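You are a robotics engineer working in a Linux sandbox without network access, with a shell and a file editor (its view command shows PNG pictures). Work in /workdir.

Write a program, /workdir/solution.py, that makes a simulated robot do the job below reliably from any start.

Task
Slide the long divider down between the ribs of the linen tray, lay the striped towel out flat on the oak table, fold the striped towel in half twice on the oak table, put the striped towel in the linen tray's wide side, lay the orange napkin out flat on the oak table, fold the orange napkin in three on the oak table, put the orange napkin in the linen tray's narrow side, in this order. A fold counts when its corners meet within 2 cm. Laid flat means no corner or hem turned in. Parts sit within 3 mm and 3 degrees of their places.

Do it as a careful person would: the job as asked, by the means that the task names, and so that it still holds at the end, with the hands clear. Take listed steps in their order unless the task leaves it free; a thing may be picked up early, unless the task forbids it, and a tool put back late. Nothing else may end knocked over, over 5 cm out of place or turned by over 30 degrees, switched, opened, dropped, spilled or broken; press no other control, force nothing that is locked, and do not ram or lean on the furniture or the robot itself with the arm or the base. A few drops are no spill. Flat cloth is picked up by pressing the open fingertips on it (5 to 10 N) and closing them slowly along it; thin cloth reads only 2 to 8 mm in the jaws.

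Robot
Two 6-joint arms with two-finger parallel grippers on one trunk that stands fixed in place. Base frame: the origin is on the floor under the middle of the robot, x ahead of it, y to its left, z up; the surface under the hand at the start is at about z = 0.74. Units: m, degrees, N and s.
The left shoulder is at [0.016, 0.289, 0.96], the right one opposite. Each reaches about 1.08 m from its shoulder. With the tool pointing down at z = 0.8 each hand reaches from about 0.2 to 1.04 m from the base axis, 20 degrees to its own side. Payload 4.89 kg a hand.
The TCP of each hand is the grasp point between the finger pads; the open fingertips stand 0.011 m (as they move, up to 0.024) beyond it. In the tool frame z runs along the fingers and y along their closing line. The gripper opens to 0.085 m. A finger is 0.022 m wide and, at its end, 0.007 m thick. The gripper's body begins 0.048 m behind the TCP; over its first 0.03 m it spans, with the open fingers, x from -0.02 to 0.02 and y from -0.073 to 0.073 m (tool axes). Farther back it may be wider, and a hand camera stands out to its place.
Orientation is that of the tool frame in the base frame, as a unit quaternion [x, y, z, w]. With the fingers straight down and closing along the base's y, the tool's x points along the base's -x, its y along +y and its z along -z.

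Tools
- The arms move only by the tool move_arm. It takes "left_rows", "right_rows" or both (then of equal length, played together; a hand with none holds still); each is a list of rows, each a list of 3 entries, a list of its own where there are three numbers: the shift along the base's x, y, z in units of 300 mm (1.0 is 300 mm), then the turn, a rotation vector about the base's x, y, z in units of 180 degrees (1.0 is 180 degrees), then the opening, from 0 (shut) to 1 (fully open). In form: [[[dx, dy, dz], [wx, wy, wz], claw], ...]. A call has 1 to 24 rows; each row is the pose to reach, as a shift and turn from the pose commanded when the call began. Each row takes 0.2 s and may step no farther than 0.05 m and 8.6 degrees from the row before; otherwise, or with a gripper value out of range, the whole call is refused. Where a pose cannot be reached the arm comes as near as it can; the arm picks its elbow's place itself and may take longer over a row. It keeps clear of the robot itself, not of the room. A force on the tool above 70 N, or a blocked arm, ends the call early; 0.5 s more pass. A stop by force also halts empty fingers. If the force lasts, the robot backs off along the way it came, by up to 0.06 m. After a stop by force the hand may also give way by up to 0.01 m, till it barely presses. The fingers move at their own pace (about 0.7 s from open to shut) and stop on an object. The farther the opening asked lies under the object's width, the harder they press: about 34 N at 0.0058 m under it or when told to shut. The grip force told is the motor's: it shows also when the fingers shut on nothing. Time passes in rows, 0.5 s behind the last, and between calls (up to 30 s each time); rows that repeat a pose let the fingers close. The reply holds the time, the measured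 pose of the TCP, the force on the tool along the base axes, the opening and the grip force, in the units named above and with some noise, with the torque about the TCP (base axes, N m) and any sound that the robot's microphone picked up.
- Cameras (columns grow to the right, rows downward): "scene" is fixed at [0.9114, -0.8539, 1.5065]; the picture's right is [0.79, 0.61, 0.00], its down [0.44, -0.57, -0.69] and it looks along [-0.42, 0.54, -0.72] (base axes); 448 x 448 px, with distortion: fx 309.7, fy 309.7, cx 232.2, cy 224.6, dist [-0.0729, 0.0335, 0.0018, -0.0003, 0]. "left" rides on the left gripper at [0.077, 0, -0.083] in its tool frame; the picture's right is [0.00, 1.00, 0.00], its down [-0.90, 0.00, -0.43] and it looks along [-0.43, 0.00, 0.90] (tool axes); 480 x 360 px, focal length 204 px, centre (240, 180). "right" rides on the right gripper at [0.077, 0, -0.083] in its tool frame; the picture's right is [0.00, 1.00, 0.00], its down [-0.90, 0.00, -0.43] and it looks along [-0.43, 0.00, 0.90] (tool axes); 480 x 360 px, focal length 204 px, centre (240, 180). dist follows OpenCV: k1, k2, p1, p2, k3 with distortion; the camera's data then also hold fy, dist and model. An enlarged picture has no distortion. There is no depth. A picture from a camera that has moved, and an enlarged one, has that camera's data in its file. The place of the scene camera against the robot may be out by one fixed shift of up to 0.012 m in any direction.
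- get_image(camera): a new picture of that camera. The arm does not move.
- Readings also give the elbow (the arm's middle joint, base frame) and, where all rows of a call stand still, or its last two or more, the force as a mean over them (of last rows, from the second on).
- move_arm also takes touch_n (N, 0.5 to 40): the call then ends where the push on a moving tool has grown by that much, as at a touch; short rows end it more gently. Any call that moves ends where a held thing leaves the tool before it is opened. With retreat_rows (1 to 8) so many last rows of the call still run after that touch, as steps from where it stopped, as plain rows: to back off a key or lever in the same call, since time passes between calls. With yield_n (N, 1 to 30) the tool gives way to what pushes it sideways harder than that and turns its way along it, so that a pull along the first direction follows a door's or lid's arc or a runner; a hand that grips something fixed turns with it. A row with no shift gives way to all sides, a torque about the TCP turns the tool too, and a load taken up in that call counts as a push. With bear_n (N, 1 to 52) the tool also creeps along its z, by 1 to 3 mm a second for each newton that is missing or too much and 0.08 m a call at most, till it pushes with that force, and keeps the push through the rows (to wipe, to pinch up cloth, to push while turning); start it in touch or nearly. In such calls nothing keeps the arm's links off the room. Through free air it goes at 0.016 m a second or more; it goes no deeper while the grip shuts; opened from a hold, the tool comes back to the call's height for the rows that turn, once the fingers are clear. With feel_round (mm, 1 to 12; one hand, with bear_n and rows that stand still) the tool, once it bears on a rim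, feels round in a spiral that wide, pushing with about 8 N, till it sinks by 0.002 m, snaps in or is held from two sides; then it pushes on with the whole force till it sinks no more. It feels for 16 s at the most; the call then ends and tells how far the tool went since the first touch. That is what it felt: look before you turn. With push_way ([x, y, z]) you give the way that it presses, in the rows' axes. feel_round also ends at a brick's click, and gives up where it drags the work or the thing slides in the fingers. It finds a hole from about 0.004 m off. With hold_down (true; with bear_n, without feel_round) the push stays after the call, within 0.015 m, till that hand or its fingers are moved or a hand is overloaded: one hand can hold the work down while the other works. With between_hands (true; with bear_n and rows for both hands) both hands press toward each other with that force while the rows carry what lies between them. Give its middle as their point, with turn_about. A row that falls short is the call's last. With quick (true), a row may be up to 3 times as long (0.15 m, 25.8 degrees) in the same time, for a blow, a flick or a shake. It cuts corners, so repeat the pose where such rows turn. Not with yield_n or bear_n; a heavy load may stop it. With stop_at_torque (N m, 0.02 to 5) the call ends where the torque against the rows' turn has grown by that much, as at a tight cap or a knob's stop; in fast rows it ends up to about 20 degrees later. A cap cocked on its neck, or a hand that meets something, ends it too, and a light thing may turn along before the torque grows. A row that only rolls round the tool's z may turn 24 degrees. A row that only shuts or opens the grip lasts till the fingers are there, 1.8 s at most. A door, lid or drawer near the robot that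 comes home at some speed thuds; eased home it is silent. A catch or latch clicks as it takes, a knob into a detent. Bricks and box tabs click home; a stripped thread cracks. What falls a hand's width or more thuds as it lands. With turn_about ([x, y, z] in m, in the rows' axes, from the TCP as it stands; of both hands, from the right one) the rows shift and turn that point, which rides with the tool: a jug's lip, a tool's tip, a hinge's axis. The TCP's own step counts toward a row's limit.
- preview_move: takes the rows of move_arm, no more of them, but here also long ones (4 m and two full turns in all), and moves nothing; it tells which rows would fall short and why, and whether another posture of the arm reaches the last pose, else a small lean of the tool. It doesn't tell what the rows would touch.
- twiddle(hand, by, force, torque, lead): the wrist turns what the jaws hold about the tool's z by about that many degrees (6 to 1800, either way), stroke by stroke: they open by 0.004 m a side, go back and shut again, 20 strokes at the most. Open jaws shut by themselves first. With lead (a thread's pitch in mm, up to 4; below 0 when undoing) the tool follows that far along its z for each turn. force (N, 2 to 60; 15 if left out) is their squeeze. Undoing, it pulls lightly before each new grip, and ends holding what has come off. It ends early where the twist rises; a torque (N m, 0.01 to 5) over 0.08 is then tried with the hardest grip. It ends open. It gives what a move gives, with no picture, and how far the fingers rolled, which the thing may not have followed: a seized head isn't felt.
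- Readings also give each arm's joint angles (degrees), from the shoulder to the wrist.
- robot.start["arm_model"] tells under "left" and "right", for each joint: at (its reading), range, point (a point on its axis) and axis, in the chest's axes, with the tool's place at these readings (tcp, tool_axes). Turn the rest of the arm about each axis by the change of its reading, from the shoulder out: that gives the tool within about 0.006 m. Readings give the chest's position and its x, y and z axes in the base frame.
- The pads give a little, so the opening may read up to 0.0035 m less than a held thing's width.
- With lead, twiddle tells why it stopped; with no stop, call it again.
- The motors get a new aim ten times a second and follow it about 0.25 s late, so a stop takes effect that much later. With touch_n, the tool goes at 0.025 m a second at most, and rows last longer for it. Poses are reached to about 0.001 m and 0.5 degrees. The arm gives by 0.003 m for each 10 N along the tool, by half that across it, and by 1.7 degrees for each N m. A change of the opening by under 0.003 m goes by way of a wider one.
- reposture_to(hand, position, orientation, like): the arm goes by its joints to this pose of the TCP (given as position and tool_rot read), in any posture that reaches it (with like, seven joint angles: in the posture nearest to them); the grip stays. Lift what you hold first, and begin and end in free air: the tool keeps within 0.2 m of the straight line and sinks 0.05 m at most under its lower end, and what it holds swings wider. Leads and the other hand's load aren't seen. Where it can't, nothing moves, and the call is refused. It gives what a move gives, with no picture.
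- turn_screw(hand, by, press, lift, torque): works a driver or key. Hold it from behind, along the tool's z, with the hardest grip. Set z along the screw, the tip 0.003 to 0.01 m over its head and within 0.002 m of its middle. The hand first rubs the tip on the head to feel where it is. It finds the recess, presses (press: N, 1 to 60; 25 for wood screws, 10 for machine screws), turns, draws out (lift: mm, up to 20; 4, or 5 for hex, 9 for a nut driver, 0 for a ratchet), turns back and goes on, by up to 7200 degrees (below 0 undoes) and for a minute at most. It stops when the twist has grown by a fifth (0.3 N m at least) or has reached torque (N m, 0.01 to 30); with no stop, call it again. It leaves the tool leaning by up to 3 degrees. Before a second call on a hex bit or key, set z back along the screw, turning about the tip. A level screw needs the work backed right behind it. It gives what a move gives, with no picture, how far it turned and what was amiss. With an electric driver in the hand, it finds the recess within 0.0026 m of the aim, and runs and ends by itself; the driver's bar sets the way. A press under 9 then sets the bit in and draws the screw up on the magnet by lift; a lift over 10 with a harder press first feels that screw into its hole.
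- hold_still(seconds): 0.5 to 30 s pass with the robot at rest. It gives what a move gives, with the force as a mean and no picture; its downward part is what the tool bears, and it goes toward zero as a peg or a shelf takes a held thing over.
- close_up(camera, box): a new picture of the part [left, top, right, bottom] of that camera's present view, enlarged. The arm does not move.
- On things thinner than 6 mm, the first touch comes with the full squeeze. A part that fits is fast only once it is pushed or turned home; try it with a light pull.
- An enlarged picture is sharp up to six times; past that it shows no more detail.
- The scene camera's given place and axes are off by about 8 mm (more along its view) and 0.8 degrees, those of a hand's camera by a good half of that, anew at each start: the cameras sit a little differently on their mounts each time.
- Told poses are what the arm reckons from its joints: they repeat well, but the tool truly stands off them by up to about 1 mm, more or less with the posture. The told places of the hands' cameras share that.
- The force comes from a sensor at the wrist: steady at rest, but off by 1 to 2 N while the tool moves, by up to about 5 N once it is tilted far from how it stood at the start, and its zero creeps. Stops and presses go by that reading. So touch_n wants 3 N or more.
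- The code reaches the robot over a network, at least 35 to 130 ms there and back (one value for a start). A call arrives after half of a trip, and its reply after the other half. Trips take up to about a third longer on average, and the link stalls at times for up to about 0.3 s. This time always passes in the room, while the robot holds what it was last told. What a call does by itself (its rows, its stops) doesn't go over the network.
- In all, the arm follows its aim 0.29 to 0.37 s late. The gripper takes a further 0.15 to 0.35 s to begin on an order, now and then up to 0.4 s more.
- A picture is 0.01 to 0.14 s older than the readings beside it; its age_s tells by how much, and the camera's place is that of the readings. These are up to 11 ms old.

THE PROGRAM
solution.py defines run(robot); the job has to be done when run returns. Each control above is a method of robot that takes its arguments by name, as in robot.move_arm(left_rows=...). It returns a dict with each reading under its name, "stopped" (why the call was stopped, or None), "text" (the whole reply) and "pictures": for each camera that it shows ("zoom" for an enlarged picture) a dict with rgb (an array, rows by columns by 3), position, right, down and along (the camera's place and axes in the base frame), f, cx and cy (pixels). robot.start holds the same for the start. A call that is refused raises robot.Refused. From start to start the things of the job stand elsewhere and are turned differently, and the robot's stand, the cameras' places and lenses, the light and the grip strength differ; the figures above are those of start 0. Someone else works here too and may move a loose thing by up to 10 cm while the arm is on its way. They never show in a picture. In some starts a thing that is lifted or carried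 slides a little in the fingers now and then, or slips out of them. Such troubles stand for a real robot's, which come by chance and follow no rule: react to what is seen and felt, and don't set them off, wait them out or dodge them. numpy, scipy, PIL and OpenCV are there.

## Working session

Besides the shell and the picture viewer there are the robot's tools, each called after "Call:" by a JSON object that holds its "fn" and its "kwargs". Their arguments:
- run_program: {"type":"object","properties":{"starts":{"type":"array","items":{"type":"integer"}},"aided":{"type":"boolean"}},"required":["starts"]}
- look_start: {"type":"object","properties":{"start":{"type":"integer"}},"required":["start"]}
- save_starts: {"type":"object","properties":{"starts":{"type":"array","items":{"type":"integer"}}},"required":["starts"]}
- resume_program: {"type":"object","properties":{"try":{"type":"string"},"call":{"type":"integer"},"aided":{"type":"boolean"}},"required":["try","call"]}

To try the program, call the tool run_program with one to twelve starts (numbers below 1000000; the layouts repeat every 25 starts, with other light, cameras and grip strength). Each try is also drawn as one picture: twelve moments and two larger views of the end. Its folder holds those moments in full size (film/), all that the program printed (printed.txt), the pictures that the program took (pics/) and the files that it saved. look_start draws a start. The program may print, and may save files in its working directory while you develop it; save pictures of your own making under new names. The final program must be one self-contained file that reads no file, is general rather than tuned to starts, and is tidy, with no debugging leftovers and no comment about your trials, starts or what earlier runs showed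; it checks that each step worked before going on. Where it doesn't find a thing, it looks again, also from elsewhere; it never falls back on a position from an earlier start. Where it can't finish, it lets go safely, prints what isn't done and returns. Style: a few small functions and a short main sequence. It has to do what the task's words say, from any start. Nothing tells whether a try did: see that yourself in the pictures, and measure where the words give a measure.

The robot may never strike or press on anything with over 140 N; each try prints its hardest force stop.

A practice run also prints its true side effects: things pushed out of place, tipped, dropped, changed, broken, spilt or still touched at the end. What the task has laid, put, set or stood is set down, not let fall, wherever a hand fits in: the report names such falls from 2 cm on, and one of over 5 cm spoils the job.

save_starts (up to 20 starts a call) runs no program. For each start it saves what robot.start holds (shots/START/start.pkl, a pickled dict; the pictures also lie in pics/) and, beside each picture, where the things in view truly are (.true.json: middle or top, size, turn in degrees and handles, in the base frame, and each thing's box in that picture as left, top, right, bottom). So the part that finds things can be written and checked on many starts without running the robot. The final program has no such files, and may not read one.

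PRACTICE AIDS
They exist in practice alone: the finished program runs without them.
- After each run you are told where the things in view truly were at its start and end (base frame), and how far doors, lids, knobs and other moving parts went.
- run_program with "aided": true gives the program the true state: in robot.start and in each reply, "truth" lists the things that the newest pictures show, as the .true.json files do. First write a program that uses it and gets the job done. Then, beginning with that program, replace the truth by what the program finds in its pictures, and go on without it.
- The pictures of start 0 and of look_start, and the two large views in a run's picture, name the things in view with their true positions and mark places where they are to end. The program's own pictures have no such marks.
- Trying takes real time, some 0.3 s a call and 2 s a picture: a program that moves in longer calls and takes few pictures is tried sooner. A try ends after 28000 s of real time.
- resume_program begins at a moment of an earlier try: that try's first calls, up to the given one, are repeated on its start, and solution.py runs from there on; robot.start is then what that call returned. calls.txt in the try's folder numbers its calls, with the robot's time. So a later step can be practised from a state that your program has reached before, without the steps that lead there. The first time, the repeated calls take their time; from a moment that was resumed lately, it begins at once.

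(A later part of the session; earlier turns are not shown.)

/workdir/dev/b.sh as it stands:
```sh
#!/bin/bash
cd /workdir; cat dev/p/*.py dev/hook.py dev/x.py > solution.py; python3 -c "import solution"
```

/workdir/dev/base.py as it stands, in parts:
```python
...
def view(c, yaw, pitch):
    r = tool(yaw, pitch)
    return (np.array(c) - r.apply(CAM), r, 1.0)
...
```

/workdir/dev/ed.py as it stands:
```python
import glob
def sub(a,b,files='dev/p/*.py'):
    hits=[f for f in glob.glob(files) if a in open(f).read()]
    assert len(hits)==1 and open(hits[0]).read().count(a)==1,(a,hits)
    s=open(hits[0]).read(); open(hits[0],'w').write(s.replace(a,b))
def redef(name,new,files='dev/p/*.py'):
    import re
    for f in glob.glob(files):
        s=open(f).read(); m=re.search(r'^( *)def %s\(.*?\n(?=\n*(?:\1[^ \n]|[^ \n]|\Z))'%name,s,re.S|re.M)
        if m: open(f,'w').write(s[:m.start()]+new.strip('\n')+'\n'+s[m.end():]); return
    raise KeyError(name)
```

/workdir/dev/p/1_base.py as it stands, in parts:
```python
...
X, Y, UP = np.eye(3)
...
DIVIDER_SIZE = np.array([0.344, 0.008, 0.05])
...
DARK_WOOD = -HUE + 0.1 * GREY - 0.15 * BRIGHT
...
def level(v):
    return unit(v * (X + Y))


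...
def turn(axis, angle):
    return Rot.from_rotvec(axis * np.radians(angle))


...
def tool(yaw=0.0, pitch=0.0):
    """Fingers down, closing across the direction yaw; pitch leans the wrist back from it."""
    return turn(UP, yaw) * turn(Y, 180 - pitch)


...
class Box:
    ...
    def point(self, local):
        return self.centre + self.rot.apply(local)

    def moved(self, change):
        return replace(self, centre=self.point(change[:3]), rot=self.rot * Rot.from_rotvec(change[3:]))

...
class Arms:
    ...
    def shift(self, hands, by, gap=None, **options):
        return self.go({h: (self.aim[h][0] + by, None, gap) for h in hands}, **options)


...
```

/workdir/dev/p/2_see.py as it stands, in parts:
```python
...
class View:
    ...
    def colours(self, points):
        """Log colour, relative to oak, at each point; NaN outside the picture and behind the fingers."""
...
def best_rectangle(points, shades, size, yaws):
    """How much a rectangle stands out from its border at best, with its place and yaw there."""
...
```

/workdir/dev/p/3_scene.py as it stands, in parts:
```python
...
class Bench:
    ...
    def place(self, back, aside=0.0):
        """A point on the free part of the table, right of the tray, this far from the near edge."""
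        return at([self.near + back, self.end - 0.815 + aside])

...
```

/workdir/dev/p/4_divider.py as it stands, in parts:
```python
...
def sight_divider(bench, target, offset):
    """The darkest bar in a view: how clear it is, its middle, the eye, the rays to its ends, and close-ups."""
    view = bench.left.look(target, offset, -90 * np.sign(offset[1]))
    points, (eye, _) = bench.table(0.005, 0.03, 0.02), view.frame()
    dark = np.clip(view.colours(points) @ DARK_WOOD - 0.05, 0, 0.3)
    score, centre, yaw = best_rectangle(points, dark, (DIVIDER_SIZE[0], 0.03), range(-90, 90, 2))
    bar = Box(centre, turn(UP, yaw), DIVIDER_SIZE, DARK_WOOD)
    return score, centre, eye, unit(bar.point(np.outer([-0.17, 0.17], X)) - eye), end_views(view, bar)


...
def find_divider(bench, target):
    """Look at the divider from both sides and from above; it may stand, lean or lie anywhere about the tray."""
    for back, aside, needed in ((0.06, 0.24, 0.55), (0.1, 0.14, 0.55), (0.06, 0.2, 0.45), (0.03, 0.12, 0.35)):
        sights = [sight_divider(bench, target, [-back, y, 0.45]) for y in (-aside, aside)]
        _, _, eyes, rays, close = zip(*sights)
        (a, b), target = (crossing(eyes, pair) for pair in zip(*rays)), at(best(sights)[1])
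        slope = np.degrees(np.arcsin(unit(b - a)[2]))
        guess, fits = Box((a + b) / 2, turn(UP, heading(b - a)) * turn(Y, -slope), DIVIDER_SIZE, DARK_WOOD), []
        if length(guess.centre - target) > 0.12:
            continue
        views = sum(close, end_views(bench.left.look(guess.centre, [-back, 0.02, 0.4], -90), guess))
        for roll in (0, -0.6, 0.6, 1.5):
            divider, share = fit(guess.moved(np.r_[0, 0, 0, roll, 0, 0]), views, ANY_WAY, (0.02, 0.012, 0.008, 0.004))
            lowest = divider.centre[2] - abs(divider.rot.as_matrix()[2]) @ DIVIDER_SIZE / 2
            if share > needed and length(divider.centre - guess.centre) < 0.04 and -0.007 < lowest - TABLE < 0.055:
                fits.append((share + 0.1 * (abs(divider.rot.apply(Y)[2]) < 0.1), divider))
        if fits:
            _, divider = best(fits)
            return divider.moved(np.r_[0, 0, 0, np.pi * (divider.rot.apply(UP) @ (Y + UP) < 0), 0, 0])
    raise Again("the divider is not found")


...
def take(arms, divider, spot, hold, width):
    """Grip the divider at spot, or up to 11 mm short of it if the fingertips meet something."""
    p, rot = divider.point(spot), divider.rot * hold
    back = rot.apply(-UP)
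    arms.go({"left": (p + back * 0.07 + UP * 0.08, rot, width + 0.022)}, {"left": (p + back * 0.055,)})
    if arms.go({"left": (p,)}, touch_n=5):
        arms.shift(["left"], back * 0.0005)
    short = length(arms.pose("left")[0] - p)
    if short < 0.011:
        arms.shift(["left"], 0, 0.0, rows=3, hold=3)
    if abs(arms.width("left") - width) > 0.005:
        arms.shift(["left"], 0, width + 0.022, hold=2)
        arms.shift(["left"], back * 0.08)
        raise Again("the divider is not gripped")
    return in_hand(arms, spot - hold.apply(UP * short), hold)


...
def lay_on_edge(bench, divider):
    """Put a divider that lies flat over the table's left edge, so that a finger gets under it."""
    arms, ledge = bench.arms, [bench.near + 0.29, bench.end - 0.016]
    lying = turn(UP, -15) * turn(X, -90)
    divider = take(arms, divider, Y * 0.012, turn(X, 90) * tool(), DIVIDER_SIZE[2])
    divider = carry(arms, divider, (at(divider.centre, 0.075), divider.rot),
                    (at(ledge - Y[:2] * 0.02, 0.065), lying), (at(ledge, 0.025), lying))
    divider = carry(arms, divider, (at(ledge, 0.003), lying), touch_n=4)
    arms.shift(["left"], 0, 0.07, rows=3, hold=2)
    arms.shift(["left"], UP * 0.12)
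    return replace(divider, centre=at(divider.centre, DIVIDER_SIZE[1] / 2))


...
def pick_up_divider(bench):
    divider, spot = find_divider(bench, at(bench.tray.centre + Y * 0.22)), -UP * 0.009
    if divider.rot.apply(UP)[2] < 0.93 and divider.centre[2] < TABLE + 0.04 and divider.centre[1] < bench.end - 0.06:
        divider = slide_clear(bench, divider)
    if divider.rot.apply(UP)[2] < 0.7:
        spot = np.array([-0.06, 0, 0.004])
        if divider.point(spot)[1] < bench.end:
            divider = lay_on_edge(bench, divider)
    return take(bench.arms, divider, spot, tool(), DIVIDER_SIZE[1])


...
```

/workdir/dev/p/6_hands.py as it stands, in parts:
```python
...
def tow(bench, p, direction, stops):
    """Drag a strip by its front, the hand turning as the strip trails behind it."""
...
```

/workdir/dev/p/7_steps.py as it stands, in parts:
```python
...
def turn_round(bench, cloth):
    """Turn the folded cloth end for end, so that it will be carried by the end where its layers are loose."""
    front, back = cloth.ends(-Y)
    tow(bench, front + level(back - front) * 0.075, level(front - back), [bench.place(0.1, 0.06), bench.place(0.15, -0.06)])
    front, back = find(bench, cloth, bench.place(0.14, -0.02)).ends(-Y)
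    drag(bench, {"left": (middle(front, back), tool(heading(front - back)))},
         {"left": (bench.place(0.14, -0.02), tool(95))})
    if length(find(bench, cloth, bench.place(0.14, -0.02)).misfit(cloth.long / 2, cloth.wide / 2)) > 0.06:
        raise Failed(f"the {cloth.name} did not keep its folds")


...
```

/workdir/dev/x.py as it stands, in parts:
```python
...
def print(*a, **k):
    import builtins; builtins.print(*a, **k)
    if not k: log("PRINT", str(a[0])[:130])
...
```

```bash
cd /workdir && cat > /tmp/e.py <<'EOF'
exec(open('dev/ed.py').read())
sub('''    dark = np.clip(view.colours(points) @ DARK_WOOD - 0.05, 0, 0.3)
    score, centre, yaw = best_rectangle(points, dark, (''','''    dark = np.clip(view.colours(points) @ DARK_WOOD - 0.05, 0, 0.3)
    dark -= cv2.blur(np.nan_to_num(dark), (21, 21)) / cv2.blur(np.isfinite(dark) + 1e-6, (21, 21))
    score, centre, yaw = best_rectangle(points, dark, (''')
sub("((0.06, 0.24, 0.55), (0.1, 0.14, 0.55), (0.06, 0.2, 0.45), (0.03, 0.12, 0.35))","((0.06, 0.24, 0.55), (0.1, 0.22, 0.55), (0.06, 0.16, 0.45), (0.03, 0.12, 0.35))")
sub("bench.end - 0.016]","bench.end - 0.009]")
sub("if divider.point(spot)[1] < bench.end:","if divider.point(spot)[1] < bench.end + 0.006:")
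sub('''        arms.shift(["left"], back * 0.08)
''','''        arms.shift(["left"], back * (0.055 - short))
''')
sub('''    divider = take(arms, divider, Y * 0.012, turn(X, 90) * tool(), DIVIDER_SIZE[2])
''','''    tilt = np.clip(np.degrees(np.arcsin(divider.rot.apply(UP)[2])), -20, 20)   # both fingers stay off the table
    divider = take(arms, divider, Y * 0.012, turn(X, 90 - tilt) * tool(), DIVIDER_SIZE[2])
''')
EOF
python3 /tmp/e.py; cat > /tmp/t.py <<'EOF'
exec(open('dev/off.py').read())
for r in (-90,-76,-104,-55):
    rot=turn(X,r); tilt=np.clip(np.degrees(np.arcsin(rot.apply(UP)[2])), -20, 20)
    print(r,tilt,(rot*turn(X,90-tilt)*tool()).apply(UP), (rot*turn(X,90)*tool()).apply(UP), rot.apply(Y))
EOF
python3 /tmp/t.py; grep -E "RAISE|carry|  !|PRINT" runs/064_start28/log.txt | head -30;  grep -E "RAISE|carry|  !|PRINT" runs/064_start44/log.txt | head -30
```

```text
-90 1.2722218725854067e-14 [ 0.  0. -1.] [ 0.  0. -1.] [ 0.  0. -1.]
-76 13.999999999999996 [ 0.  0. -1.] [ 0.   0.2 -1. ] [ 0.   0.2 -1. ]
-104 -14.000000000000002 [ 0.  0. -1.] [ 0.  -0.2 -1. ] [ 0.  -0.2 -1. ]
-55 20.0 [ 0.   0.3 -1. ] [ 0.   0.6 -0.8] [ 0.   0.6 -0.8]
  62 carry [32.4,313.3,60.4][-0.57,0.03,6.13] 7.9
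  64 carry [27.1,260.6,59.9][-12.17,-0.02,5.12] 7.9
  65 PRINT drop at 0.17
  65 PRINT Trying again: test drop.
  90   ! stopped in row 2 (left hand): the force on the tool changed by as much as was asked; the commanded pose now lies on the row's line, as far along as the tool got
 121   ! stopped in row 1 (left hand): the force on the tool changed by as much as was asked; the commanded pose now lies on the row's line, as far along as the tool got
 124 PRINT Trying again: the divider is not gripped.
 149   ! stopped in row 2 (left hand): the force on the tool changed by as much as was asked; the commanded pose now lies on the row's line, as far along as the tool got
 177   ! stopped in row 2 (left hand): the force on the tool changed by as much as was asked; the commanded pose now lies on the row's line, as far along as the tool got
 180 PRINT Trying again: the divider is not gripped.
 227   ! stopped in row 2 (left hand): the force on the tool changed by as much as was asked; the commanded pose now lies on the row's line, as far along as the tool got
 230 PRINT Trying again: the divider is not gripped.
 276   ! stopped in row 2 (left hand): the force on the tool changed by as much as was asked; the commanded pose now lies on the row's line, as far along as the tool got
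 280 PRINT Trying again: the divider is not gripped.
 326   ! stopped in row 2 (left hand): the force on the tool changed by as much as was asked; the commanded pose now lies on the row's line, as far along as the tool got
 329 PRINT Trying again: the divider is not gripped.
 375   ! stopped in row 2 (left hand): the force on the tool changed by as much as was asked; the commanded pose now lies on the row's line, as far along as the tool got
 378 PRINT Trying again: the divider is not gripped.
 424   ! stopped in row 2 (left hand): the force on the tool changed by as much as was asked; the commanded pose now lies on the row's line, as far along as the tool got
 432 PRINT Trying again: the divider is not gripped.
 460   ! stopped in row 2 (left hand): the force on the tool changed by as much as was asked; the commanded pose now lies on the row's line, as far along as the tool got
 469 PRINT Trying again: the divider is not gripped.
 496   ! stopped in row 2 (left hand): the force on the tool changed by as much as was asked; the commanded pose now lies on the row's line, as far along as the tool got
 499 PRINT Trying again: the divider is not gripped.
 504 RAISE attempt Failed('ten attempts went wrong') ['[85.2,85.2]', '[85.2,85.2]', '[85.2,85.2]']
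 504 PRINT divider failed ten attempts went wrong
 664   ! stopped in row 7 (left hand): the force on the tool changed by as much as was asked; the commanded pose now lies on the row's line, as far along as the tool got
 697 PRINT The job is done.
  61 carry [8.4,313.6,59.6][0.59,0.18,13.61] 7.9
  63 carry [3.1,131.5,56.5][-12.05,0.17,8.33] 7.9
  65 PRINT drop at 0.58
  65 PRINT Trying again: test drop.
 100 carry [-147.0,439.1,-4.8][-89.76,-0.08,-10.63] 50.0
 102   ! stopped in row 1 (left hand): the force on the tool changed by as much as was asked; the commanded pose now lies on the row's line, as far along as the tool got
 102 carry [-146.9,439.1,-21.7][-89.87,-0.1,-10.63] 50.0
 111   ! stopped in row 2 (left hand): the force on the tool changed by as much as was asked; the commanded pose now lies on the row's line, as far along as the tool got
 115 PRINT Trying again: the divider is not gripped.
 143   ! stopped in row 2 (left hand): the force on the tool changed by as much as was asked; the commanded pose now lies on the row's line, as far along as the tool got
 146 PRINT Trying again: the divider is not gripped.
 175   ! stopped in row 2 (left hand): the force on the tool changed by as much as was asked; the commanded pose now lies on the row's line, as far along as the tool got
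 178 PRINT Trying again: the divider is not gripped.
 246 carry [-147.5,439.4,-4.8][-89.97,-0.23,-10.63] 50.0
 248   ! stopped in row 1 (left hand): the force on the tool changed by as much as was asked; the commanded pose now lies on the row's line, as far along as the tool got
 248 carry [-147.3,439.4,-22.7][-90.1,-0.13,-10.63] 50.0
 257   ! stopped in row 2 (left hand): the force on the tool changed by as much as was asked; the commanded pose now lies on the row's line, as far along as the tool got
 260 PRINT Trying again: the divider is not gripped.
 328 PRINT Trying again: the divider is not found.
 401 PRINT Trying again: the divider is not found.
 467 PRINT Trying again: the divider is not found.
 536 PRINT Trying again: the divider is not found.
 605 PRINT Trying again: the divider is not found.
 612 RAISE attempt Failed('ten attempts went wrong') ['[83.2,85.1]', '[83.2,85.1]', '[83.2,85.1]']
 612 PRINT divider failed ten attempts went wrong
 775 RAISE pinch Again('the orange napkin is not pinched well') ['[2.0,1.6]', '[61.6,61.9]', '[61.6,61.2]']
 775 PRINT Trying again: the orange napkin is not pinched well.
 863   ! stopped in row 13 (left hand): the force on the tool changed by as much as was asked; the commanded pose now lies on the row's line, as far along as the tool got
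 894 PRINT The job is done.
```

```bash
cd /workdir && cat > /tmp/e.py <<'EOF'
exec(open('dev/ed.py').read())
sub('''    tilt = np.clip(np.degrees(np.arcsin(divider.rot.apply(UP)[2])), -20, 20)   # both fingers stay off the table
    divider = take(arms, divider, Y * 0.012, turn(X, 90 - tilt) * tool(), DIVIDER_SIZE[2])
''','''    tilt = np.clip(np.arcsin(divider.rot.apply(UP)[2]), -0.3, 0.3)   # following it would put a finger on the table
    divider = take(arms, divider.moved(np.r_[0, 0, 0, -tilt, 0, 0]), Y * 0.012, turn(X, 90) * tool(), DIVIDER_SIZE[2])
''')
sub('''    tow(bench, front + level(back - front) * 0.075, level(front - back), [bench.place(0.1, 0.06), bench.place(0.15, -0.06)])
''','''    direction = level(front - back)
    tow(bench, front - direction * 0.075, direction, [bench.place(0.1, 0.06), bench.place(0.15, -0.06)])
''')
EOF
python3 /tmp/e.py; bash dev/b.sh
```

```text
(no output)
```

Call:
{"fn": "run_program", "kwargs": {"starts": [25,30,36,39,41,42,43,47,48,49,33,4], "aided": true}}

```text
start 25: the program ran to its end; ended at 802 s after 485 calls; force stops 1, the hardest at 70 N; side effects: none; picture: runs/068_start25/film.png
truly, at the start (base frame, m): linen tray middle [0.591, 0.185, 0.762], turned -92.0 degrees; long divider middle [0.626, 0.418, 0.777], turned 0.0 degrees; striped towel middle [0.74, -0.418, 0.745], its own corners [[0.664, -0.274, 0.741], [0.654, -0.557, 0.741], [0.856, -0.56, 0.741], [0.835, -0.274, 0.741]], 48% lying open; oak table top [0.58, 0.02, 0.74], turned -90.0 degrees; linen tray's wide side top [0.593, 0.256, 0.745], turned -92.0 degrees; orange napkin middle [0.71, -0.145, 0.748], its own corners [[0.571, -0.144, 0.742], [0.813, -0.228, 0.741], [0.861, -0.11, 0.741], [0.604, -0.048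, 0.741]], 45% lying open; linen tray's narrow side top [0.589, 0.084, 0.745], turned -92.0 degrees; divider stand middle [0.626, 0.418, 0.755], turned 0.0 degrees
truly, at the end (base frame, m): linen tray middle [0.592, 0.185, 0.762], turned -92.0 degrees; long divider middle [0.591, 0.154, 0.77], turned -2.0 degrees; striped towel middle [0.586, 0.256, 0.749], its own corners [[0.479, 0.32, 0.752], [0.483, 0.323, 0.749], [0.473, 0.322, 0.747], [0.477, 0.323, 0.746]], 26% lying open; oak table top [0.58, 0.02, 0.74], turned -90.0 degrees; linen tray's wide side top [0.593, 0.255, 0.745], turned -92.0 degrees; orange napkin middle [0.547, -0.198, 0.745], its own corners [[0.532, -0.051, 0.752], [0.483, -0.312, 0.741], [0.614, -0.338, 0.741], [0.623, -0.066, 0.741]], 50% lying open; linen tray's narrow side top [0.589, 0.084, 0.745], turned -92.0 degrees; divider stand middle [0.626, 0.418, 0.755], turned 0.0 degrees
Trying again: the striped towel is not pinched well.
Trying again: the striped towel is not pinched well.
Trying again: the striped towel is not pinched well.
Trying again: the orange napkin is not pinched well.
Trying again: the orange napkin is not pinched well.
Trying again: the orange napkin is not pinched well.
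Stopped: the outline of the folded orange napkin is 5 cm off. Not done: folding the napkin in three, putting the napkin in the narrow side.

start 30: the program ran to its end; ended at 766 s after 464 calls; force stops 0; side effects: none; picture: runs/068_start30/film.png
truly, at the start (base frame, m): linen tray middle [0.619, 0.294, 0.762], turned -88.0 degrees; long divider middle [0.621, 0.555, 0.777], turned 7.0 degrees; striped towel middle [0.739, -0.323, 0.745], its own corners [[0.673, -0.175, 0.741], [0.64, -0.459, 0.741], [0.848, -0.471, 0.741], [0.842, -0.185, 0.741]], 49% lying open; oak table top [0.58, 0.12, 0.74], turned -90.0 degrees; linen tray's wide side top [0.617, 0.365, 0.745], turned -88.0 degrees; orange napkin middle [0.796, -0.032, 0.744], its own corners [[0.66, -0.022, 0.741], [0.907, -0.104, 0.741], [0.946, 0.018, 0.741], [0.688, 0.065, 0.741]], 52% lying open; linen tray's narrow side top [0.623, 0.193, 0.745], turned -88.0 degrees; divider stand middle [0.621, 0.555, 0.755], turned 7.0 degrees; folded yellow t-shirt middle [0.665, -0.654, 0.771], turned -89.0 degrees; folded yellow t-shirt middle [0.675, -0.65, 0.75], turned -91.0 degrees
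truly, at the end (base frame, m): linen tray middle [0.619, 0.295, 0.762], turned -88.0 degrees; long divider middle [0.621, 0.265, 0.77], turned 2.0 degrees; striped towel middle [0.607, 0.368, 0.75], its own corners [[0.497, 0.426, 0.751], [0.502, 0.426, 0.749], [0.491, 0.43, 0.747], [0.496, 0.435, 0.746]], 27% lying open; oak table top [0.58, 0.12, 0.74], turned -90.0 degrees; linen tray's wide side top [0.617, 0.366, 0.745], turned -88.0 degrees; orange napkin middle [0.63, 0.191, 0.748], its own corners [[0.492, 0.158, 0.765], [0.758, 0.147, 0.757], [0.769, 0.245, 0.746], [0.491, 0.232, 0.746]], 40% lying open; linen tray's narrow side top [0.623, 0.194, 0.745], turned -88.0 degrees; teal t-shirt middle [0.389, -0.659, 0.773], its own corners (two of the hem, then the upper outer ends) [[0.434, -0.653, 0.743], [0.393, -0.646, 0.741], [0.342, -0.586, 0.741], [0.408, -0.761, 0.741]], the middle of its top edge [0.335, -0.673, 0.747], 21% lying open; folded yellow t-shirt middle [0.665, -0.654, 0.771], turned -89.0 degrees; folded yellow t-shirt middle [0.675, -0.65, 0.75], turned -91.0 degrees
Trying again: the striped towel is not pinched well.
Trying again: the striped towel is not pinched well.
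Trying again: the striped towel is not pinched well.
Trying again: the striped towel is not pinched well.
The job is done.

start 36: the program ran to its end; ended at 807 s after 477 calls; force stops 0; side effects: none; picture: runs/068_start36/film.png
truly, at the start (base frame, m): linen tray middle [0.593, 0.337, 0.762], turned -91.0 degrees; long divider middle [0.626, 0.596, 0.777], turned 2.0 degrees; striped towel middle [0.777, -0.282, 0.745], its own corners [[0.708, -0.136, 0.741], [0.687, -0.421, 0.741], [0.89, -0.427, 0.741], [0.875, -0.141, 0.741]], 48% lying open; oak table top [0.58, 0.17, 0.74], turned -90.0 degrees; linen tray's wide side top [0.594, 0.408, 0.745], turned -91.0 degrees; orange napkin middle [0.724, -0.026, 0.744], its own corners [[0.587, -0.043, 0.741], [0.846, -0.077, 0.741], [0.861, 0.052, 0.741], [0.599, 0.048, 0.741]], 52% lying open; linen tray's narrow side top [0.59, 0.236, 0.745], turned -91.0 degrees; divider stand middle [0.626, 0.596, 0.755], turned 2.0 degrees
truly, at the end (base frame, m): linen tray middle [0.593, 0.337, 0.762], turned -91.0 degrees; long divider middle [0.592, 0.308, 0.77], turned -1.0 degrees; striped towel middle [0.585, 0.408, 0.75], its own corners [[0.479, 0.47, 0.755], [0.48, 0.473, 0.751], [0.474, 0.476, 0.748], [0.476, 0.472, 0.746]], 27% lying open; oak table top [0.58, 0.17, 0.74], turned -90.0 degrees; linen tray's wide side top [0.595, 0.408, 0.745], turned -91.0 degrees; orange napkin middle [0.599, 0.233, 0.748], its own corners [[0.461, 0.206, 0.768], [0.726, 0.183, 0.749], [0.738, 0.284, 0.746], [0.46, 0.282, 0.746]], 39% lying open; linen tray's narrow side top [0.591, 0.236, 0.745], turned -91.0 degrees; teal t-shirt middle [0.389, -0.609, 0.773], its own corners (two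 of the hem, then the upper outer ends) [[0.434, -0.603, 0.743], [0.393, -0.597, 0.741], [0.342, -0.537, 0.741], [0.408, -0.711, 0.741]], the middle of its top edge [0.335, -0.623, 0.747], 21% lying open; folded yellow t-shirt middle [0.665, -0.605, 0.771], turned -89.0 degrees; folded yellow t-shirt middle [0.675, -0.601, 0.75], turned -91.0 degrees
Trying again: the striped towel is not pinched well.
Trying again: the striped towel is not pinched well.
Trying again: the striped towel is not pinched well.
The job is done.

start 39: the program ran to its end; ended at 811 s after 479 calls; force stops 0; side effects: none; picture: runs/068_start39/film.png
truly, at the start (base frame, m): linen tray middle [0.704, 0.284, 0.762], turned -87.0 degrees; long divider middle [0.755, 0.558, 0.777], turned -4.0 degrees; striped towel middle [0.879, -0.327, 0.745], its own corners [[0.797, -0.188, 0.741], [0.8, -0.471, 0.741], [1.002, -0.462, 0.741], [0.966, -0.179, 0.741]], 48% lying open; oak table top [0.68, 0.12, 0.74], turned -90.0 degrees; linen tray's wide side top [0.7, 0.355, 0.745], turned -87.0 degrees; orange napkin middle [0.869, -0.046, 0.744], its own corners [[0.745, -0.105, 0.741], [1.001, -0.054, 0.741], [0.974, 0.072, 0.741], [0.726, -0.015, 0.741]], 52% lying open; linen tray's narrow side top [0.709, 0.183, 0.745], turned -87.0 degrees; divider stand middle [0.755, 0.558, 0.755], turned -4.0 degrees
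truly, at the end (base frame, m): linen tray middle [0.702, 0.285, 0.762], turned -87.0 degrees; long divider middle [0.702, 0.256, 0.77], turned 3.0 degrees; striped towel middle [0.694, 0.416, 0.765], its own corners [[0.638, 0.528, 0.744], [0.669, 0.511, 0.741], [0.591, 0.35, 0.768], [0.579, 0.413, 0.746]], 28% lying open; oak table top [0.68, 0.12, 0.74], turned -90.0 degrees; linen tray's wide side top [0.698, 0.356, 0.745], turned -87.0 degrees; orange napkin middle [0.93, -0.062, 0.745], its own corners [[0.793, -0.091, 0.741], [1.052, -0.086, 0.741], [1.057, 0.031, 0.741], [0.799, -0.008, 0.741]], 50% lying open; linen tray's narrow side top [0.706, 0.184, 0.745], turned -87.0 degrees; teal t-shirt middle [0.489, -0.659, 0.773], its own corners (two of the hem, then the upper outer ends) [[0.534, -0.653, 0.743], [0.493, -0.647, 0.741], [0.442, -0.587, 0.741], [0.508, -0.761, 0.741]], the middle of its top edge [0.435, -0.673, 0.747], 21% lying open; folded yellow t-shirt middle [0.765, -0.655, 0.771], turned -89.0 degrees; divider stand middle [0.755, 0.558, 0.755], turned -4.0 degrees; folded yellow t-shirt middle [0.775, -0.651, 0.75], turned -91.0 degrees
Trying again: the divider slipped out of the fingers.
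Trying again: the divider is not gripped.
Trying again: the divider slipped out of the fingers.
Trying again: the striped towel is not pinched well.
Stopped: the striped towel does not lie within its side of the tray. Not done: putting the towel in the wide side, fetching the napkin, laying the napkin flat, folding the napkin in three, putting the napkin in the narrow side.

start 41: the program ran to its end; ended at 741 s after 445 calls; force stops 0; side effects: none; picture: runs/068_start41/film.png
truly, at the start (base frame, m): linen tray middle [0.608, 0.237, 0.762], turned -93.0 degrees; long divider middle [0.651, 0.505, 0.777], turned 7.0 degrees; striped towel middle [0.689, -0.384, 0.745], its own corners [[0.619, -0.238, 0.741], [0.597, -0.521, 0.741], [0.799, -0.53, 0.741], [0.79, -0.245, 0.741]], 48% lying open; oak table top [0.58, 0.07, 0.74], turned -90.0 degrees; linen tray's wide side top [0.611, 0.308, 0.745], turned -93.0 degrees; orange napkin middle [0.72, -0.139, 0.744], its own corners [[0.59, -0.184, 0.741], [0.851, -0.162, 0.741], [0.839, -0.035, 0.741], [0.583, -0.091, 0.741]], 52% lying open; linen tray's narrow side top [0.604, 0.136, 0.745], turned -93.0 degrees
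truly, at the end (base frame, m): linen tray middle [0.608, 0.239, 0.762], turned -93.0 degrees; long divider middle [0.606, 0.209, 0.77], turned -3.0 degrees; striped towel middle [0.597, 0.312, 0.749], its own corners [[0.494, 0.379, 0.753], [0.498, 0.379, 0.749], [0.484, 0.381, 0.746], [0.49, 0.384, 0.746]], 27% lying open; oak table top [0.58, 0.07, 0.74], turned -90.0 degrees; linen tray's wide side top [0.611, 0.31, 0.745], turned -93.0 degrees; orange napkin middle [0.613, 0.139, 0.748], its own corners [[0.474, 0.106, 0.769], [0.744, 0.086, 0.748], [0.753, 0.188, 0.746], [0.475, 0.189, 0.746]], 38% lying open; linen tray's narrow side top [0.603, 0.138, 0.745], turned -93.0 degrees; teal t-shirt middle [0.389, -0.709, 0.773], its own corners (two of the hem, then the upper outer ends) [[0.434, -0.703, 0.743], [0.393, -0.697, 0.741], [0.342, -0.637, 0.741], [0.408, -0.811, 0.741]], the middle of its top edge [0.335, -0.723, 0.747], 21% lying open; folded yellow t-shirt middle [0.665, -0.705, 0.771], turned -89.0 degrees; folded yellow t-shirt middle [0.675, -0.701, 0.75], turned -91.0 degrees
Trying again: the striped towel is not pinched well.
Trying again: the orange napkin is not pinched well.
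Trying again: the orange napkin is not pinched well.
The job is done.

start 42: the program ran to its end; ended at 748 s after 448 calls; force stops 0; side effects: none; picture: runs/068_start42/film.png
truly, at the start (base frame, m): linen tray middle [0.67, 0.183, 0.762], turned -89.0 degrees; long divider middle [0.7, 0.442, 0.777], turned 4.0 degrees; striped towel middle [0.834, -0.421, 0.745], its own corners [[0.764, -0.274, 0.741], [0.741, -0.557, 0.741], [0.942, -0.567, 0.741], [0.934, -0.281, 0.741]], 48% lying open; oak table top [0.63, 0.02, 0.74], turned -90.0 degrees; linen tray's wide side top [0.669, 0.254, 0.745], turned -89.0 degrees; orange napkin middle [0.839, -0.152, 0.744], its own corners [[0.71, -0.199, 0.741], [0.969, -0.174, 0.741], [0.956, -0.045, 0.741], [0.7, -0.106, 0.741]], 53% lying open; linen tray's narrow side top [0.671, 0.082, 0.745], turned -89.0 degrees; divider stand middle [0.7, 0.442, 0.755], turned 4.0 degrees
truly, at the end (base frame, m): linen tray middle [0.67, 0.183, 0.762], turned -89.0 degrees; long divider middle [0.671, 0.153, 0.77], turned 1.0 degrees; striped towel middle [0.659, 0.258, 0.75], its own corners [[0.551, 0.314, 0.762], [0.551, 0.321, 0.749], [0.543, 0.316, 0.747], [0.548, 0.318, 0.746]], 27% lying open; oak table top [0.63, 0.02, 0.74], turned -90.0 degrees; linen tray's wide side top [0.669, 0.254, 0.745], turned -89.0 degrees; orange napkin middle [0.678, 0.078, 0.749], its own corners [[0.536, 0.046, 0.765], [0.805, 0.034, 0.763], [0.821, 0.117, 0.746], [0.541, 0.124, 0.746]], 37% lying open; linen tray's narrow side top [0.671, 0.082, 0.745], turned -89.0 degrees; teal t-shirt middle [0.439, -0.759, 0.773], its own corners (two of the hem, then the upper outer ends) [[0.484, -0.753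, 0.743], [0.443, -0.746, 0.741], [0.392, -0.686, 0.741], [0.458, -0.861, 0.741]], the middle of its top edge [0.385, -0.773, 0.747], 21% lying open; folded yellow t-shirt middle [0.715, -0.754, 0.771], turned -89.0 degrees; folded yellow t-shirt middle [0.725, -0.75, 0.75], turned -91.0 degrees
Trying again: the striped towel is not pinched well.
Trying again: the striped towel is not pinched well.
Trying again: the striped towel is not pinched well.
Trying again: the striped towel is not pinched well.
Trying again: the striped towel is not pinched well.
The job is done.

start 43: the program ran to its end; ended at 740 s after 436 calls; force stops 0; side effects: none; picture: runs/068_start43/film.png
truly, at the start (base frame, m): linen tray middle [0.676, 0.291, 0.762], turned -90.0 degrees; long divider middle [0.683, 0.549, 0.777], turned 8.0 degrees; striped towel middle [0.85, -0.319, 0.745], its own corners [[0.779, -0.174, 0.741], [0.76, -0.457, 0.741], [0.961, -0.465, 0.741], [0.949, -0.179, 0.741]], 48% lying open; oak table top [0.63, 0.12, 0.74], turned -90.0 degrees; linen tray's wide side top [0.677, 0.362, 0.745], turned -90.0 degrees; orange napkin middle [0.82, -0.038, 0.744], its own corners [[0.682, -0.043, 0.741], [0.938, -0.099, 0.741], [0.964, 0.027, 0.741], [0.702, 0.046, 0.741]], 52% lying open; linen tray's narrow side top [0.675, 0.19, 0.745], turned -90.0 degrees; divider stand middle [0.683, 0.549, 0.755], turned 8.0 degrees
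truly, at the end (base frame, m): linen tray middle [0.678, 0.289, 0.762], turned -90.0 degrees; long divider middle [0.678, 0.259, 0.77], turned 0.0 degrees; striped towel middle [0.664, 0.361, 0.749], its own corners [[0.553, 0.425, 0.752], [0.555, 0.424, 0.75], [0.551, 0.421, 0.747], [0.555, 0.424, 0.746]], 27% lying open; oak table top [0.63, 0.12, 0.74], turned -90.0 degrees; linen tray's wide side top [0.678, 0.36, 0.745], turned -90.0 degrees; orange napkin middle [0.687, 0.187, 0.748], its own corners [[0.548, 0.143, 0.76], [0.818, 0.155, 0.751], [0.834, 0.222, 0.746], [0.556, 0.237, 0.746]], 38% lying open; linen tray's narrow side top [0.677, 0.188, 0.745], turned -90.0 degrees; teal t-shirt middle [0.439, -0.659, 0.773], its own corners (two of the hem, then the upper outer ends) [[0.484, -0.653, 0.743], [0.443, -0.647, 0.741], [0.392, -0.587, 0.741], [0.458, -0.761, 0.741]], the middle of its top edge [0.385, -0.673, 0.747], 21% lying open; folded yellow t-shirt middle [0.715, -0.655, 0.771], turned -89.0 degrees; folded yellow t-shirt middle [0.725, -0.651, 0.75], turned -91.0 degrees
Trying again: the orange napkin is not pinched well.
Trying again: the orange napkin is not pinched well.
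Trying again: the orange napkin is not pinched well.
Trying again: the orange napkin is not pinched well.
The job is done.

start 47: the program ran to its end; ended at 697 s after 421 calls; force stops 0; side effects: none; picture: runs/068_start47/film.png
truly, at the start (base frame, m): linen tray middle [0.605, 0.288, 0.762], turned -89.0 degrees; long divider middle [0.655, 0.569, 0.777], turned -16.0 degrees; striped towel middle [0.717, -0.331, 0.745], its own corners [[0.639, -0.19, 0.741], [0.637, -0.474, 0.741], [0.839, -0.467, 0.741], [0.806, -0.183, 0.741]], 48% lying open; oak table top [0.58, 0.12, 0.74], turned -90.0 degrees; linen tray's wide side top [0.604, 0.359, 0.745], turned -89.0 degrees; orange napkin middle [0.76, -0.058, 0.744], its own corners [[0.623, -0.048, 0.741], [0.87, -0.132, 0.741], [0.91, -0.01, 0.741], [0.652, 0.039, 0.741]], 52% lying open; linen tray's narrow side top [0.607, 0.187, 0.745], turned -89.0 degrees; divider stand middle [0.655, 0.569, 0.755], turned -16.0 degrees; folded yellow t-shirt middle [0.665, -0.654, 0.771], turned -89.0 degrees; folded yellow t-shirt middle [0.675, -0.65, 0.75], turned -91.0 degrees
truly, at the end (base frame, m): linen tray middle [0.605, 0.287, 0.762], turned -89.0 degrees; long divider middle [0.606, 0.257, 0.77], turned 1.0 degrees; striped towel middle [0.589, 0.362, 0.75], its own corners [[0.479, 0.421, 0.751], [0.482, 0.426, 0.749], [0.476, 0.422, 0.746], [0.482, 0.426, 0.746]], 27% lying open; oak table top [0.58, 0.12, 0.74], turned -90.0 degrees; linen tray's wide side top [0.605, 0.358, 0.745], turned -89.0 degrees; orange napkin middle [0.614, 0.182, 0.749], its own corners [[0.472, 0.153, 0.766], [0.742, 0.139, 0.763], [0.757, 0.224, 0.746], [0.478, 0.229, 0.746]], 37%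 lying open; linen tray's narrow side top [0.607, 0.186, 0.745], turned -89.0 degrees; teal t-shirt middle [0.389, -0.659, 0.773], its own corners (two of the hem, then the upper outer ends) [[0.434, -0.653, 0.743], [0.393, -0.646, 0.741], [0.342, -0.586, 0.741], [0.408, -0.761, 0.741]], the middle of its top edge [0.335, -0.673, 0.747], 21% lying open; folded yellow t-shirt middle [0.665, -0.654, 0.771], turned -89.0 degrees; folded yellow t-shirt middle [0.675, -0.65, 0.75], turned -91.0 degrees
Trying again: the orange napkin is not pinched well.
Trying again: the orange napkin is not pinched well.
The job is done.

start 48: the program ran to its end; ended at 781 s after 452 calls; force stops 0; side effects: none; picture: runs/068_start48/film.png
truly, at the start (base frame, m): linen tray middle [0.633, 0.339, 0.762], turned -91.0 degrees; long divider middle [0.652, 0.614, 0.777], turned 1.0 degrees; striped towel middle [0.736, -0.271, 0.745], its own corners [[0.659, -0.129, 0.741], [0.651, -0.412, 0.741], [0.853, -0.412, 0.741], [0.83, -0.127, 0.741]], 48% lying open; oak table top [0.58, 0.17, 0.74], turned -90.0 degrees; linen tray's wide side top [0.633, 0.41, 0.745], turned -91.0 degrees; orange napkin middle [0.793, -0.007, 0.744], its own corners [[0.672, -0.077, 0.742], [0.926, -0.009, 0.741], [0.893, 0.116, 0.741], [0.649, 0.017, 0.741]], 53% lying open; linen tray's narrow side top [0.631, 0.238, 0.745], turned -91.0 degrees
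truly, at the end (base frame, m): linen tray middle [0.634, 0.338, 0.762], turned -91.0 degrees; long divider middle [0.634, 0.308, 0.77], turned -1.0 degrees; striped towel middle [0.609, 0.415, 0.751], its own corners [[0.502, 0.477, 0.753], [0.503, 0.478, 0.748], [0.501, 0.473, 0.747], [0.505, 0.474, 0.746]], 27% lying open; oak table top [0.58, 0.17, 0.74], turned -90.0 degrees; linen tray's wide side top [0.635, 0.409, 0.745], turned -91.0 degrees; orange napkin middle [0.639, 0.228, 0.749], its own corners [[0.498, 0.201, 0.765], [0.769, 0.184, 0.762], [0.782, 0.266, 0.746], [0.504, 0.28, 0.746]], 38% lying open; linen tray's narrow side top [0.633, 0.237, 0.745], turned -91.0 degrees; teal t-shirt middle [0.389, -0.609, 0.773], its own corners (two of the hem, then the upper outer ends) [[0.434, -0.603, 0.743], [0.393, -0.597, 0.741], [0.342, -0.537, 0.741], [0.408, -0.711, 0.741]], the middle of its top edge [0.335, -0.623, 0.747], 21% lying open; folded yellow t-shirt middle [0.665, -0.605, 0.771], turned -89.0 degrees; folded yellow t-shirt middle [0.675, -0.601, 0.75], turned -91.0 degrees
truly, parts that move: second window handle turns from 0 (shut) to 90 (open) degrees: 0 at the start, 0 to 0 on the way, 0 at the end
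Trying again: the striped towel is not pinched well.
Trying again: the striped towel is not pinched well.
Trying again: the orange napkin is not pinched well.
The job is done.

start 49: the program ran to its end; ended at 942 s after 564 calls; force stops 0; side effects: none; picture: runs/068_start49/film.png
truly, at the start (base frame, m): linen tray middle [0.629, 0.242, 0.762], turned -88.0 degrees; long divider middle [0.648, 0.487, 0.777], turned -2.0 degrees; striped towel middle [0.743, -0.378, 0.746], its own corners [[0.683, -0.227, 0.741], [0.64, -0.508, 0.741], [0.841, -0.532, 0.741], [0.853, -0.246, 0.741]], 48% lying open; oak table top [0.58, 0.07, 0.74], turned -90.0 degrees; linen tray's wide side top [0.626, 0.313, 0.745], turned -88.0 degrees; orange napkin middle [0.79, -0.083, 0.744], its own corners [[0.654, -0.078, 0.741], [0.904, -0.151, 0.741], [0.937, -0.026, 0.741], [0.677, 0.009, 0.741]], 52% lying open; linen tray's narrow side top [0.632, 0.141, 0.745], turned -88.0 degrees
truly, at the end (base frame, m): linen tray middle [0.63, 0.24, 0.762], turned -88.0 degrees; long divider middle [0.631, 0.211, 0.77], turned 2.0 degrees; striped towel middle [0.614, 0.31, 0.749], its own corners [[0.504, 0.368, 0.751], [0.505, 0.369, 0.749], [0.503, 0.371, 0.747], [0.507, 0.374, 0.746]], 27% lying open; oak table top [0.58, 0.07, 0.74], turned -90.0 degrees; linen tray's wide side top [0.627, 0.311, 0.745], turned -88.0 degrees; orange napkin middle [0.64, 0.137, 0.748], its own corners [[0.505, 0.088, 0.767], [0.773, 0.11, 0.759], [0.781, 0.187, 0.746], [0.502, 0.179, 0.746]], 38% lying open; linen tray's narrow side top [0.634, 0.139, 0.745], turned -88.0 degrees; teal t-shirt middle [0.389, -0.709, 0.773], its own corners (two of the hem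, then the upper outer ends) [[0.434, -0.703, 0.743], [0.393, -0.697, 0.741], [0.342, -0.637, 0.741], [0.408, -0.811, 0.741]], the middle of its top edge [0.335, -0.723, 0.747], 21% lying open; folded yellow t-shirt middle [0.665, -0.705, 0.771], turned -89.0 degrees; folded yellow t-shirt middle [0.675, -0.701, 0.75], turned -91.0 degrees
Trying again: the striped towel is not pinched well.
Trying again: the orange napkin is not pinched well.
Trying again: the orange napkin is not pinched well.
Trying again: the orange napkin is not pinched well.
Trying again: the orange napkin is not pinched well.
Trying again: the orange napkin is not pinched well.
The job is done.

start 33: the program ran to its end; ended at 672 s after 405 calls; force stops 0; side effects: none; picture: runs/068_start33/film.png
truly, at the start (base frame, m): linen tray middle [0.687, 0.227, 0.762], turned -91.0 degrees; long divider middle [0.716, 0.472, 0.777], turned 5.0 degrees; striped towel middle [0.834, -0.377, 0.745], its own corners [[0.768, -0.229, 0.741], [0.738, -0.511, 0.741], [0.938, -0.527, 0.741], [0.939, -0.241, 0.741]], 48% lying open; oak table top [0.63, 0.07, 0.74], turned -90.0 degrees; linen tray's wide side top [0.688, 0.298, 0.745], turned -91.0 degrees; orange napkin middle [0.799, -0.108, 0.744], its own corners [[0.672, -0.161, 0.741], [0.93, -0.124, 0.741], [0.912, 0.003, 0.741], [0.659, -0.069, 0.741]], 52% lying open; linen tray's narrow side top [0.686, 0.126, 0.745], turned -91.0 degrees
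truly, at the end (base frame, m): linen tray middle [0.687, 0.228, 0.762], turned -91.0 degrees; long divider middle [0.688, 0.198, 0.77], turned -1.0 degrees; striped towel middle [0.682, 0.302, 0.75], its own corners [[0.573, 0.366, 0.751], [0.579, 0.366, 0.749], [0.568, 0.363, 0.747], [0.571, 0.364, 0.746]], 26% lying open; oak table top [0.63, 0.07, 0.74], turned -90.0 degrees; linen tray's wide side top [0.688, 0.299, 0.745], turned -91.0 degrees; orange napkin middle [0.693, 0.121, 0.748], its own corners [[0.551, 0.089, 0.767], [0.823, 0.083, 0.759], [0.837, 0.159, 0.746], [0.559, 0.17, 0.746]], 37% lying open; linen tray's narrow side top [0.686, 0.127, 0.745], turned -91.0 degrees; teal t-shirt middle [0.439, -0.709, 0.773], its own corners (two of the hem, then the upper outer ends) [[0.484, -0.703, 0.743], [0.443, -0.697, 0.741], [0.392, -0.637, 0.741], [0.458, -0.811, 0.741]], the middle of its top edge [0.385, -0.723, 0.747], 21% lying open; folded yellow t-shirt middle [0.715, -0.705, 0.771], turned -89.0 degrees; folded yellow t-shirt middle [0.725, -0.701, 0.75], turned -91.0 degrees
Trying again: the striped towel is not pinched well.
Trying again: the orange napkin is not pinched well.
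The job is done.

start 4: the program ran to its end; ended at 853 s after 527 calls; force stops 1, the hardest at 70 N; side effects: none; picture: runs/068_start4/film.png
truly, at the start (base frame, m): linen tray middle [0.746, 0.24, 0.762], turned -91.0 degrees; long divider middle [0.795, 0.512, 0.777], turned 10.0 degrees; striped towel middle [0.93, -0.379, 0.745], its own corners [[0.862, -0.232, 0.741], [0.837, -0.514, 0.741], [1.039, -0.526, 0.741], [1.032, -0.241, 0.741]], 48% lying open; oak table top [0.73, 0.07, 0.74], turned -90.0 degrees; linen tray's wide side top [0.747, 0.311, 0.745], turned -91.0 degrees; orange napkin middle [0.899, -0.093, 0.744], its own corners [[0.763, -0.097, 0.741], [1.018, -0.153, 0.741], [1.043, -0.027, 0.741], [0.78, -0.009, 0.741]], 52% lying open; linen tray's narrow side top [0.745, 0.139, 0.745], turned -91.0 degrees
truly, at the end (base frame, m): linen tray middle [0.747, 0.238, 0.762], turned -91.0 degrees; long divider middle [0.747, 0.209, 0.77], turned -1.0 degrees; striped towel middle [0.736, 0.307, 0.749], its own corners [[0.629, 0.373, 0.753], [0.631, 0.374, 0.749], [0.624, 0.369, 0.747], [0.627, 0.371, 0.746]], 27% lying open; oak table top [0.73, 0.07, 0.74], turned -90.0 degrees; linen tray's wide side top [0.748, 0.309, 0.745], turned -91.0 degrees; orange napkin middle [0.754, 0.131, 0.748], its own corners [[0.614, 0.096, 0.767], [0.883, 0.085, 0.747], [0.889, 0.189, 0.746], [0.611, 0.171, 0.746]], 38% lying open; linen tray's narrow side top [0.746, 0.137, 0.745], turned -91.0 degrees; teal t-shirt middle [0.539, -0.709, 0.773], its own corners (two of the hem, then the upper outer ends) [[0.584, -0.703, 0.743], [0.543, -0.697, 0.741], [0.492, -0.637, 0.741], [0.558, -0.811, 0.741]], the middle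 of its top edge [0.485, -0.723, 0.747], 21% lying open; folded yellow t-shirt middle [0.815, -0.705, 0.771], turned -89.0 degrees; folded yellow t-shirt middle [0.825, -0.701, 0.75], turned -91.0 degrees
Trying again: the divider slipped out of the fingers.
Trying again: the striped towel is not pinched well.
Trying again: the striped towel is not pinched well.
Trying again: the orange napkin is not pinched well.
Trying again: the orange napkin is not pinched well.
Trying again: the orange napkin is not pinched well.
The job is done.
```

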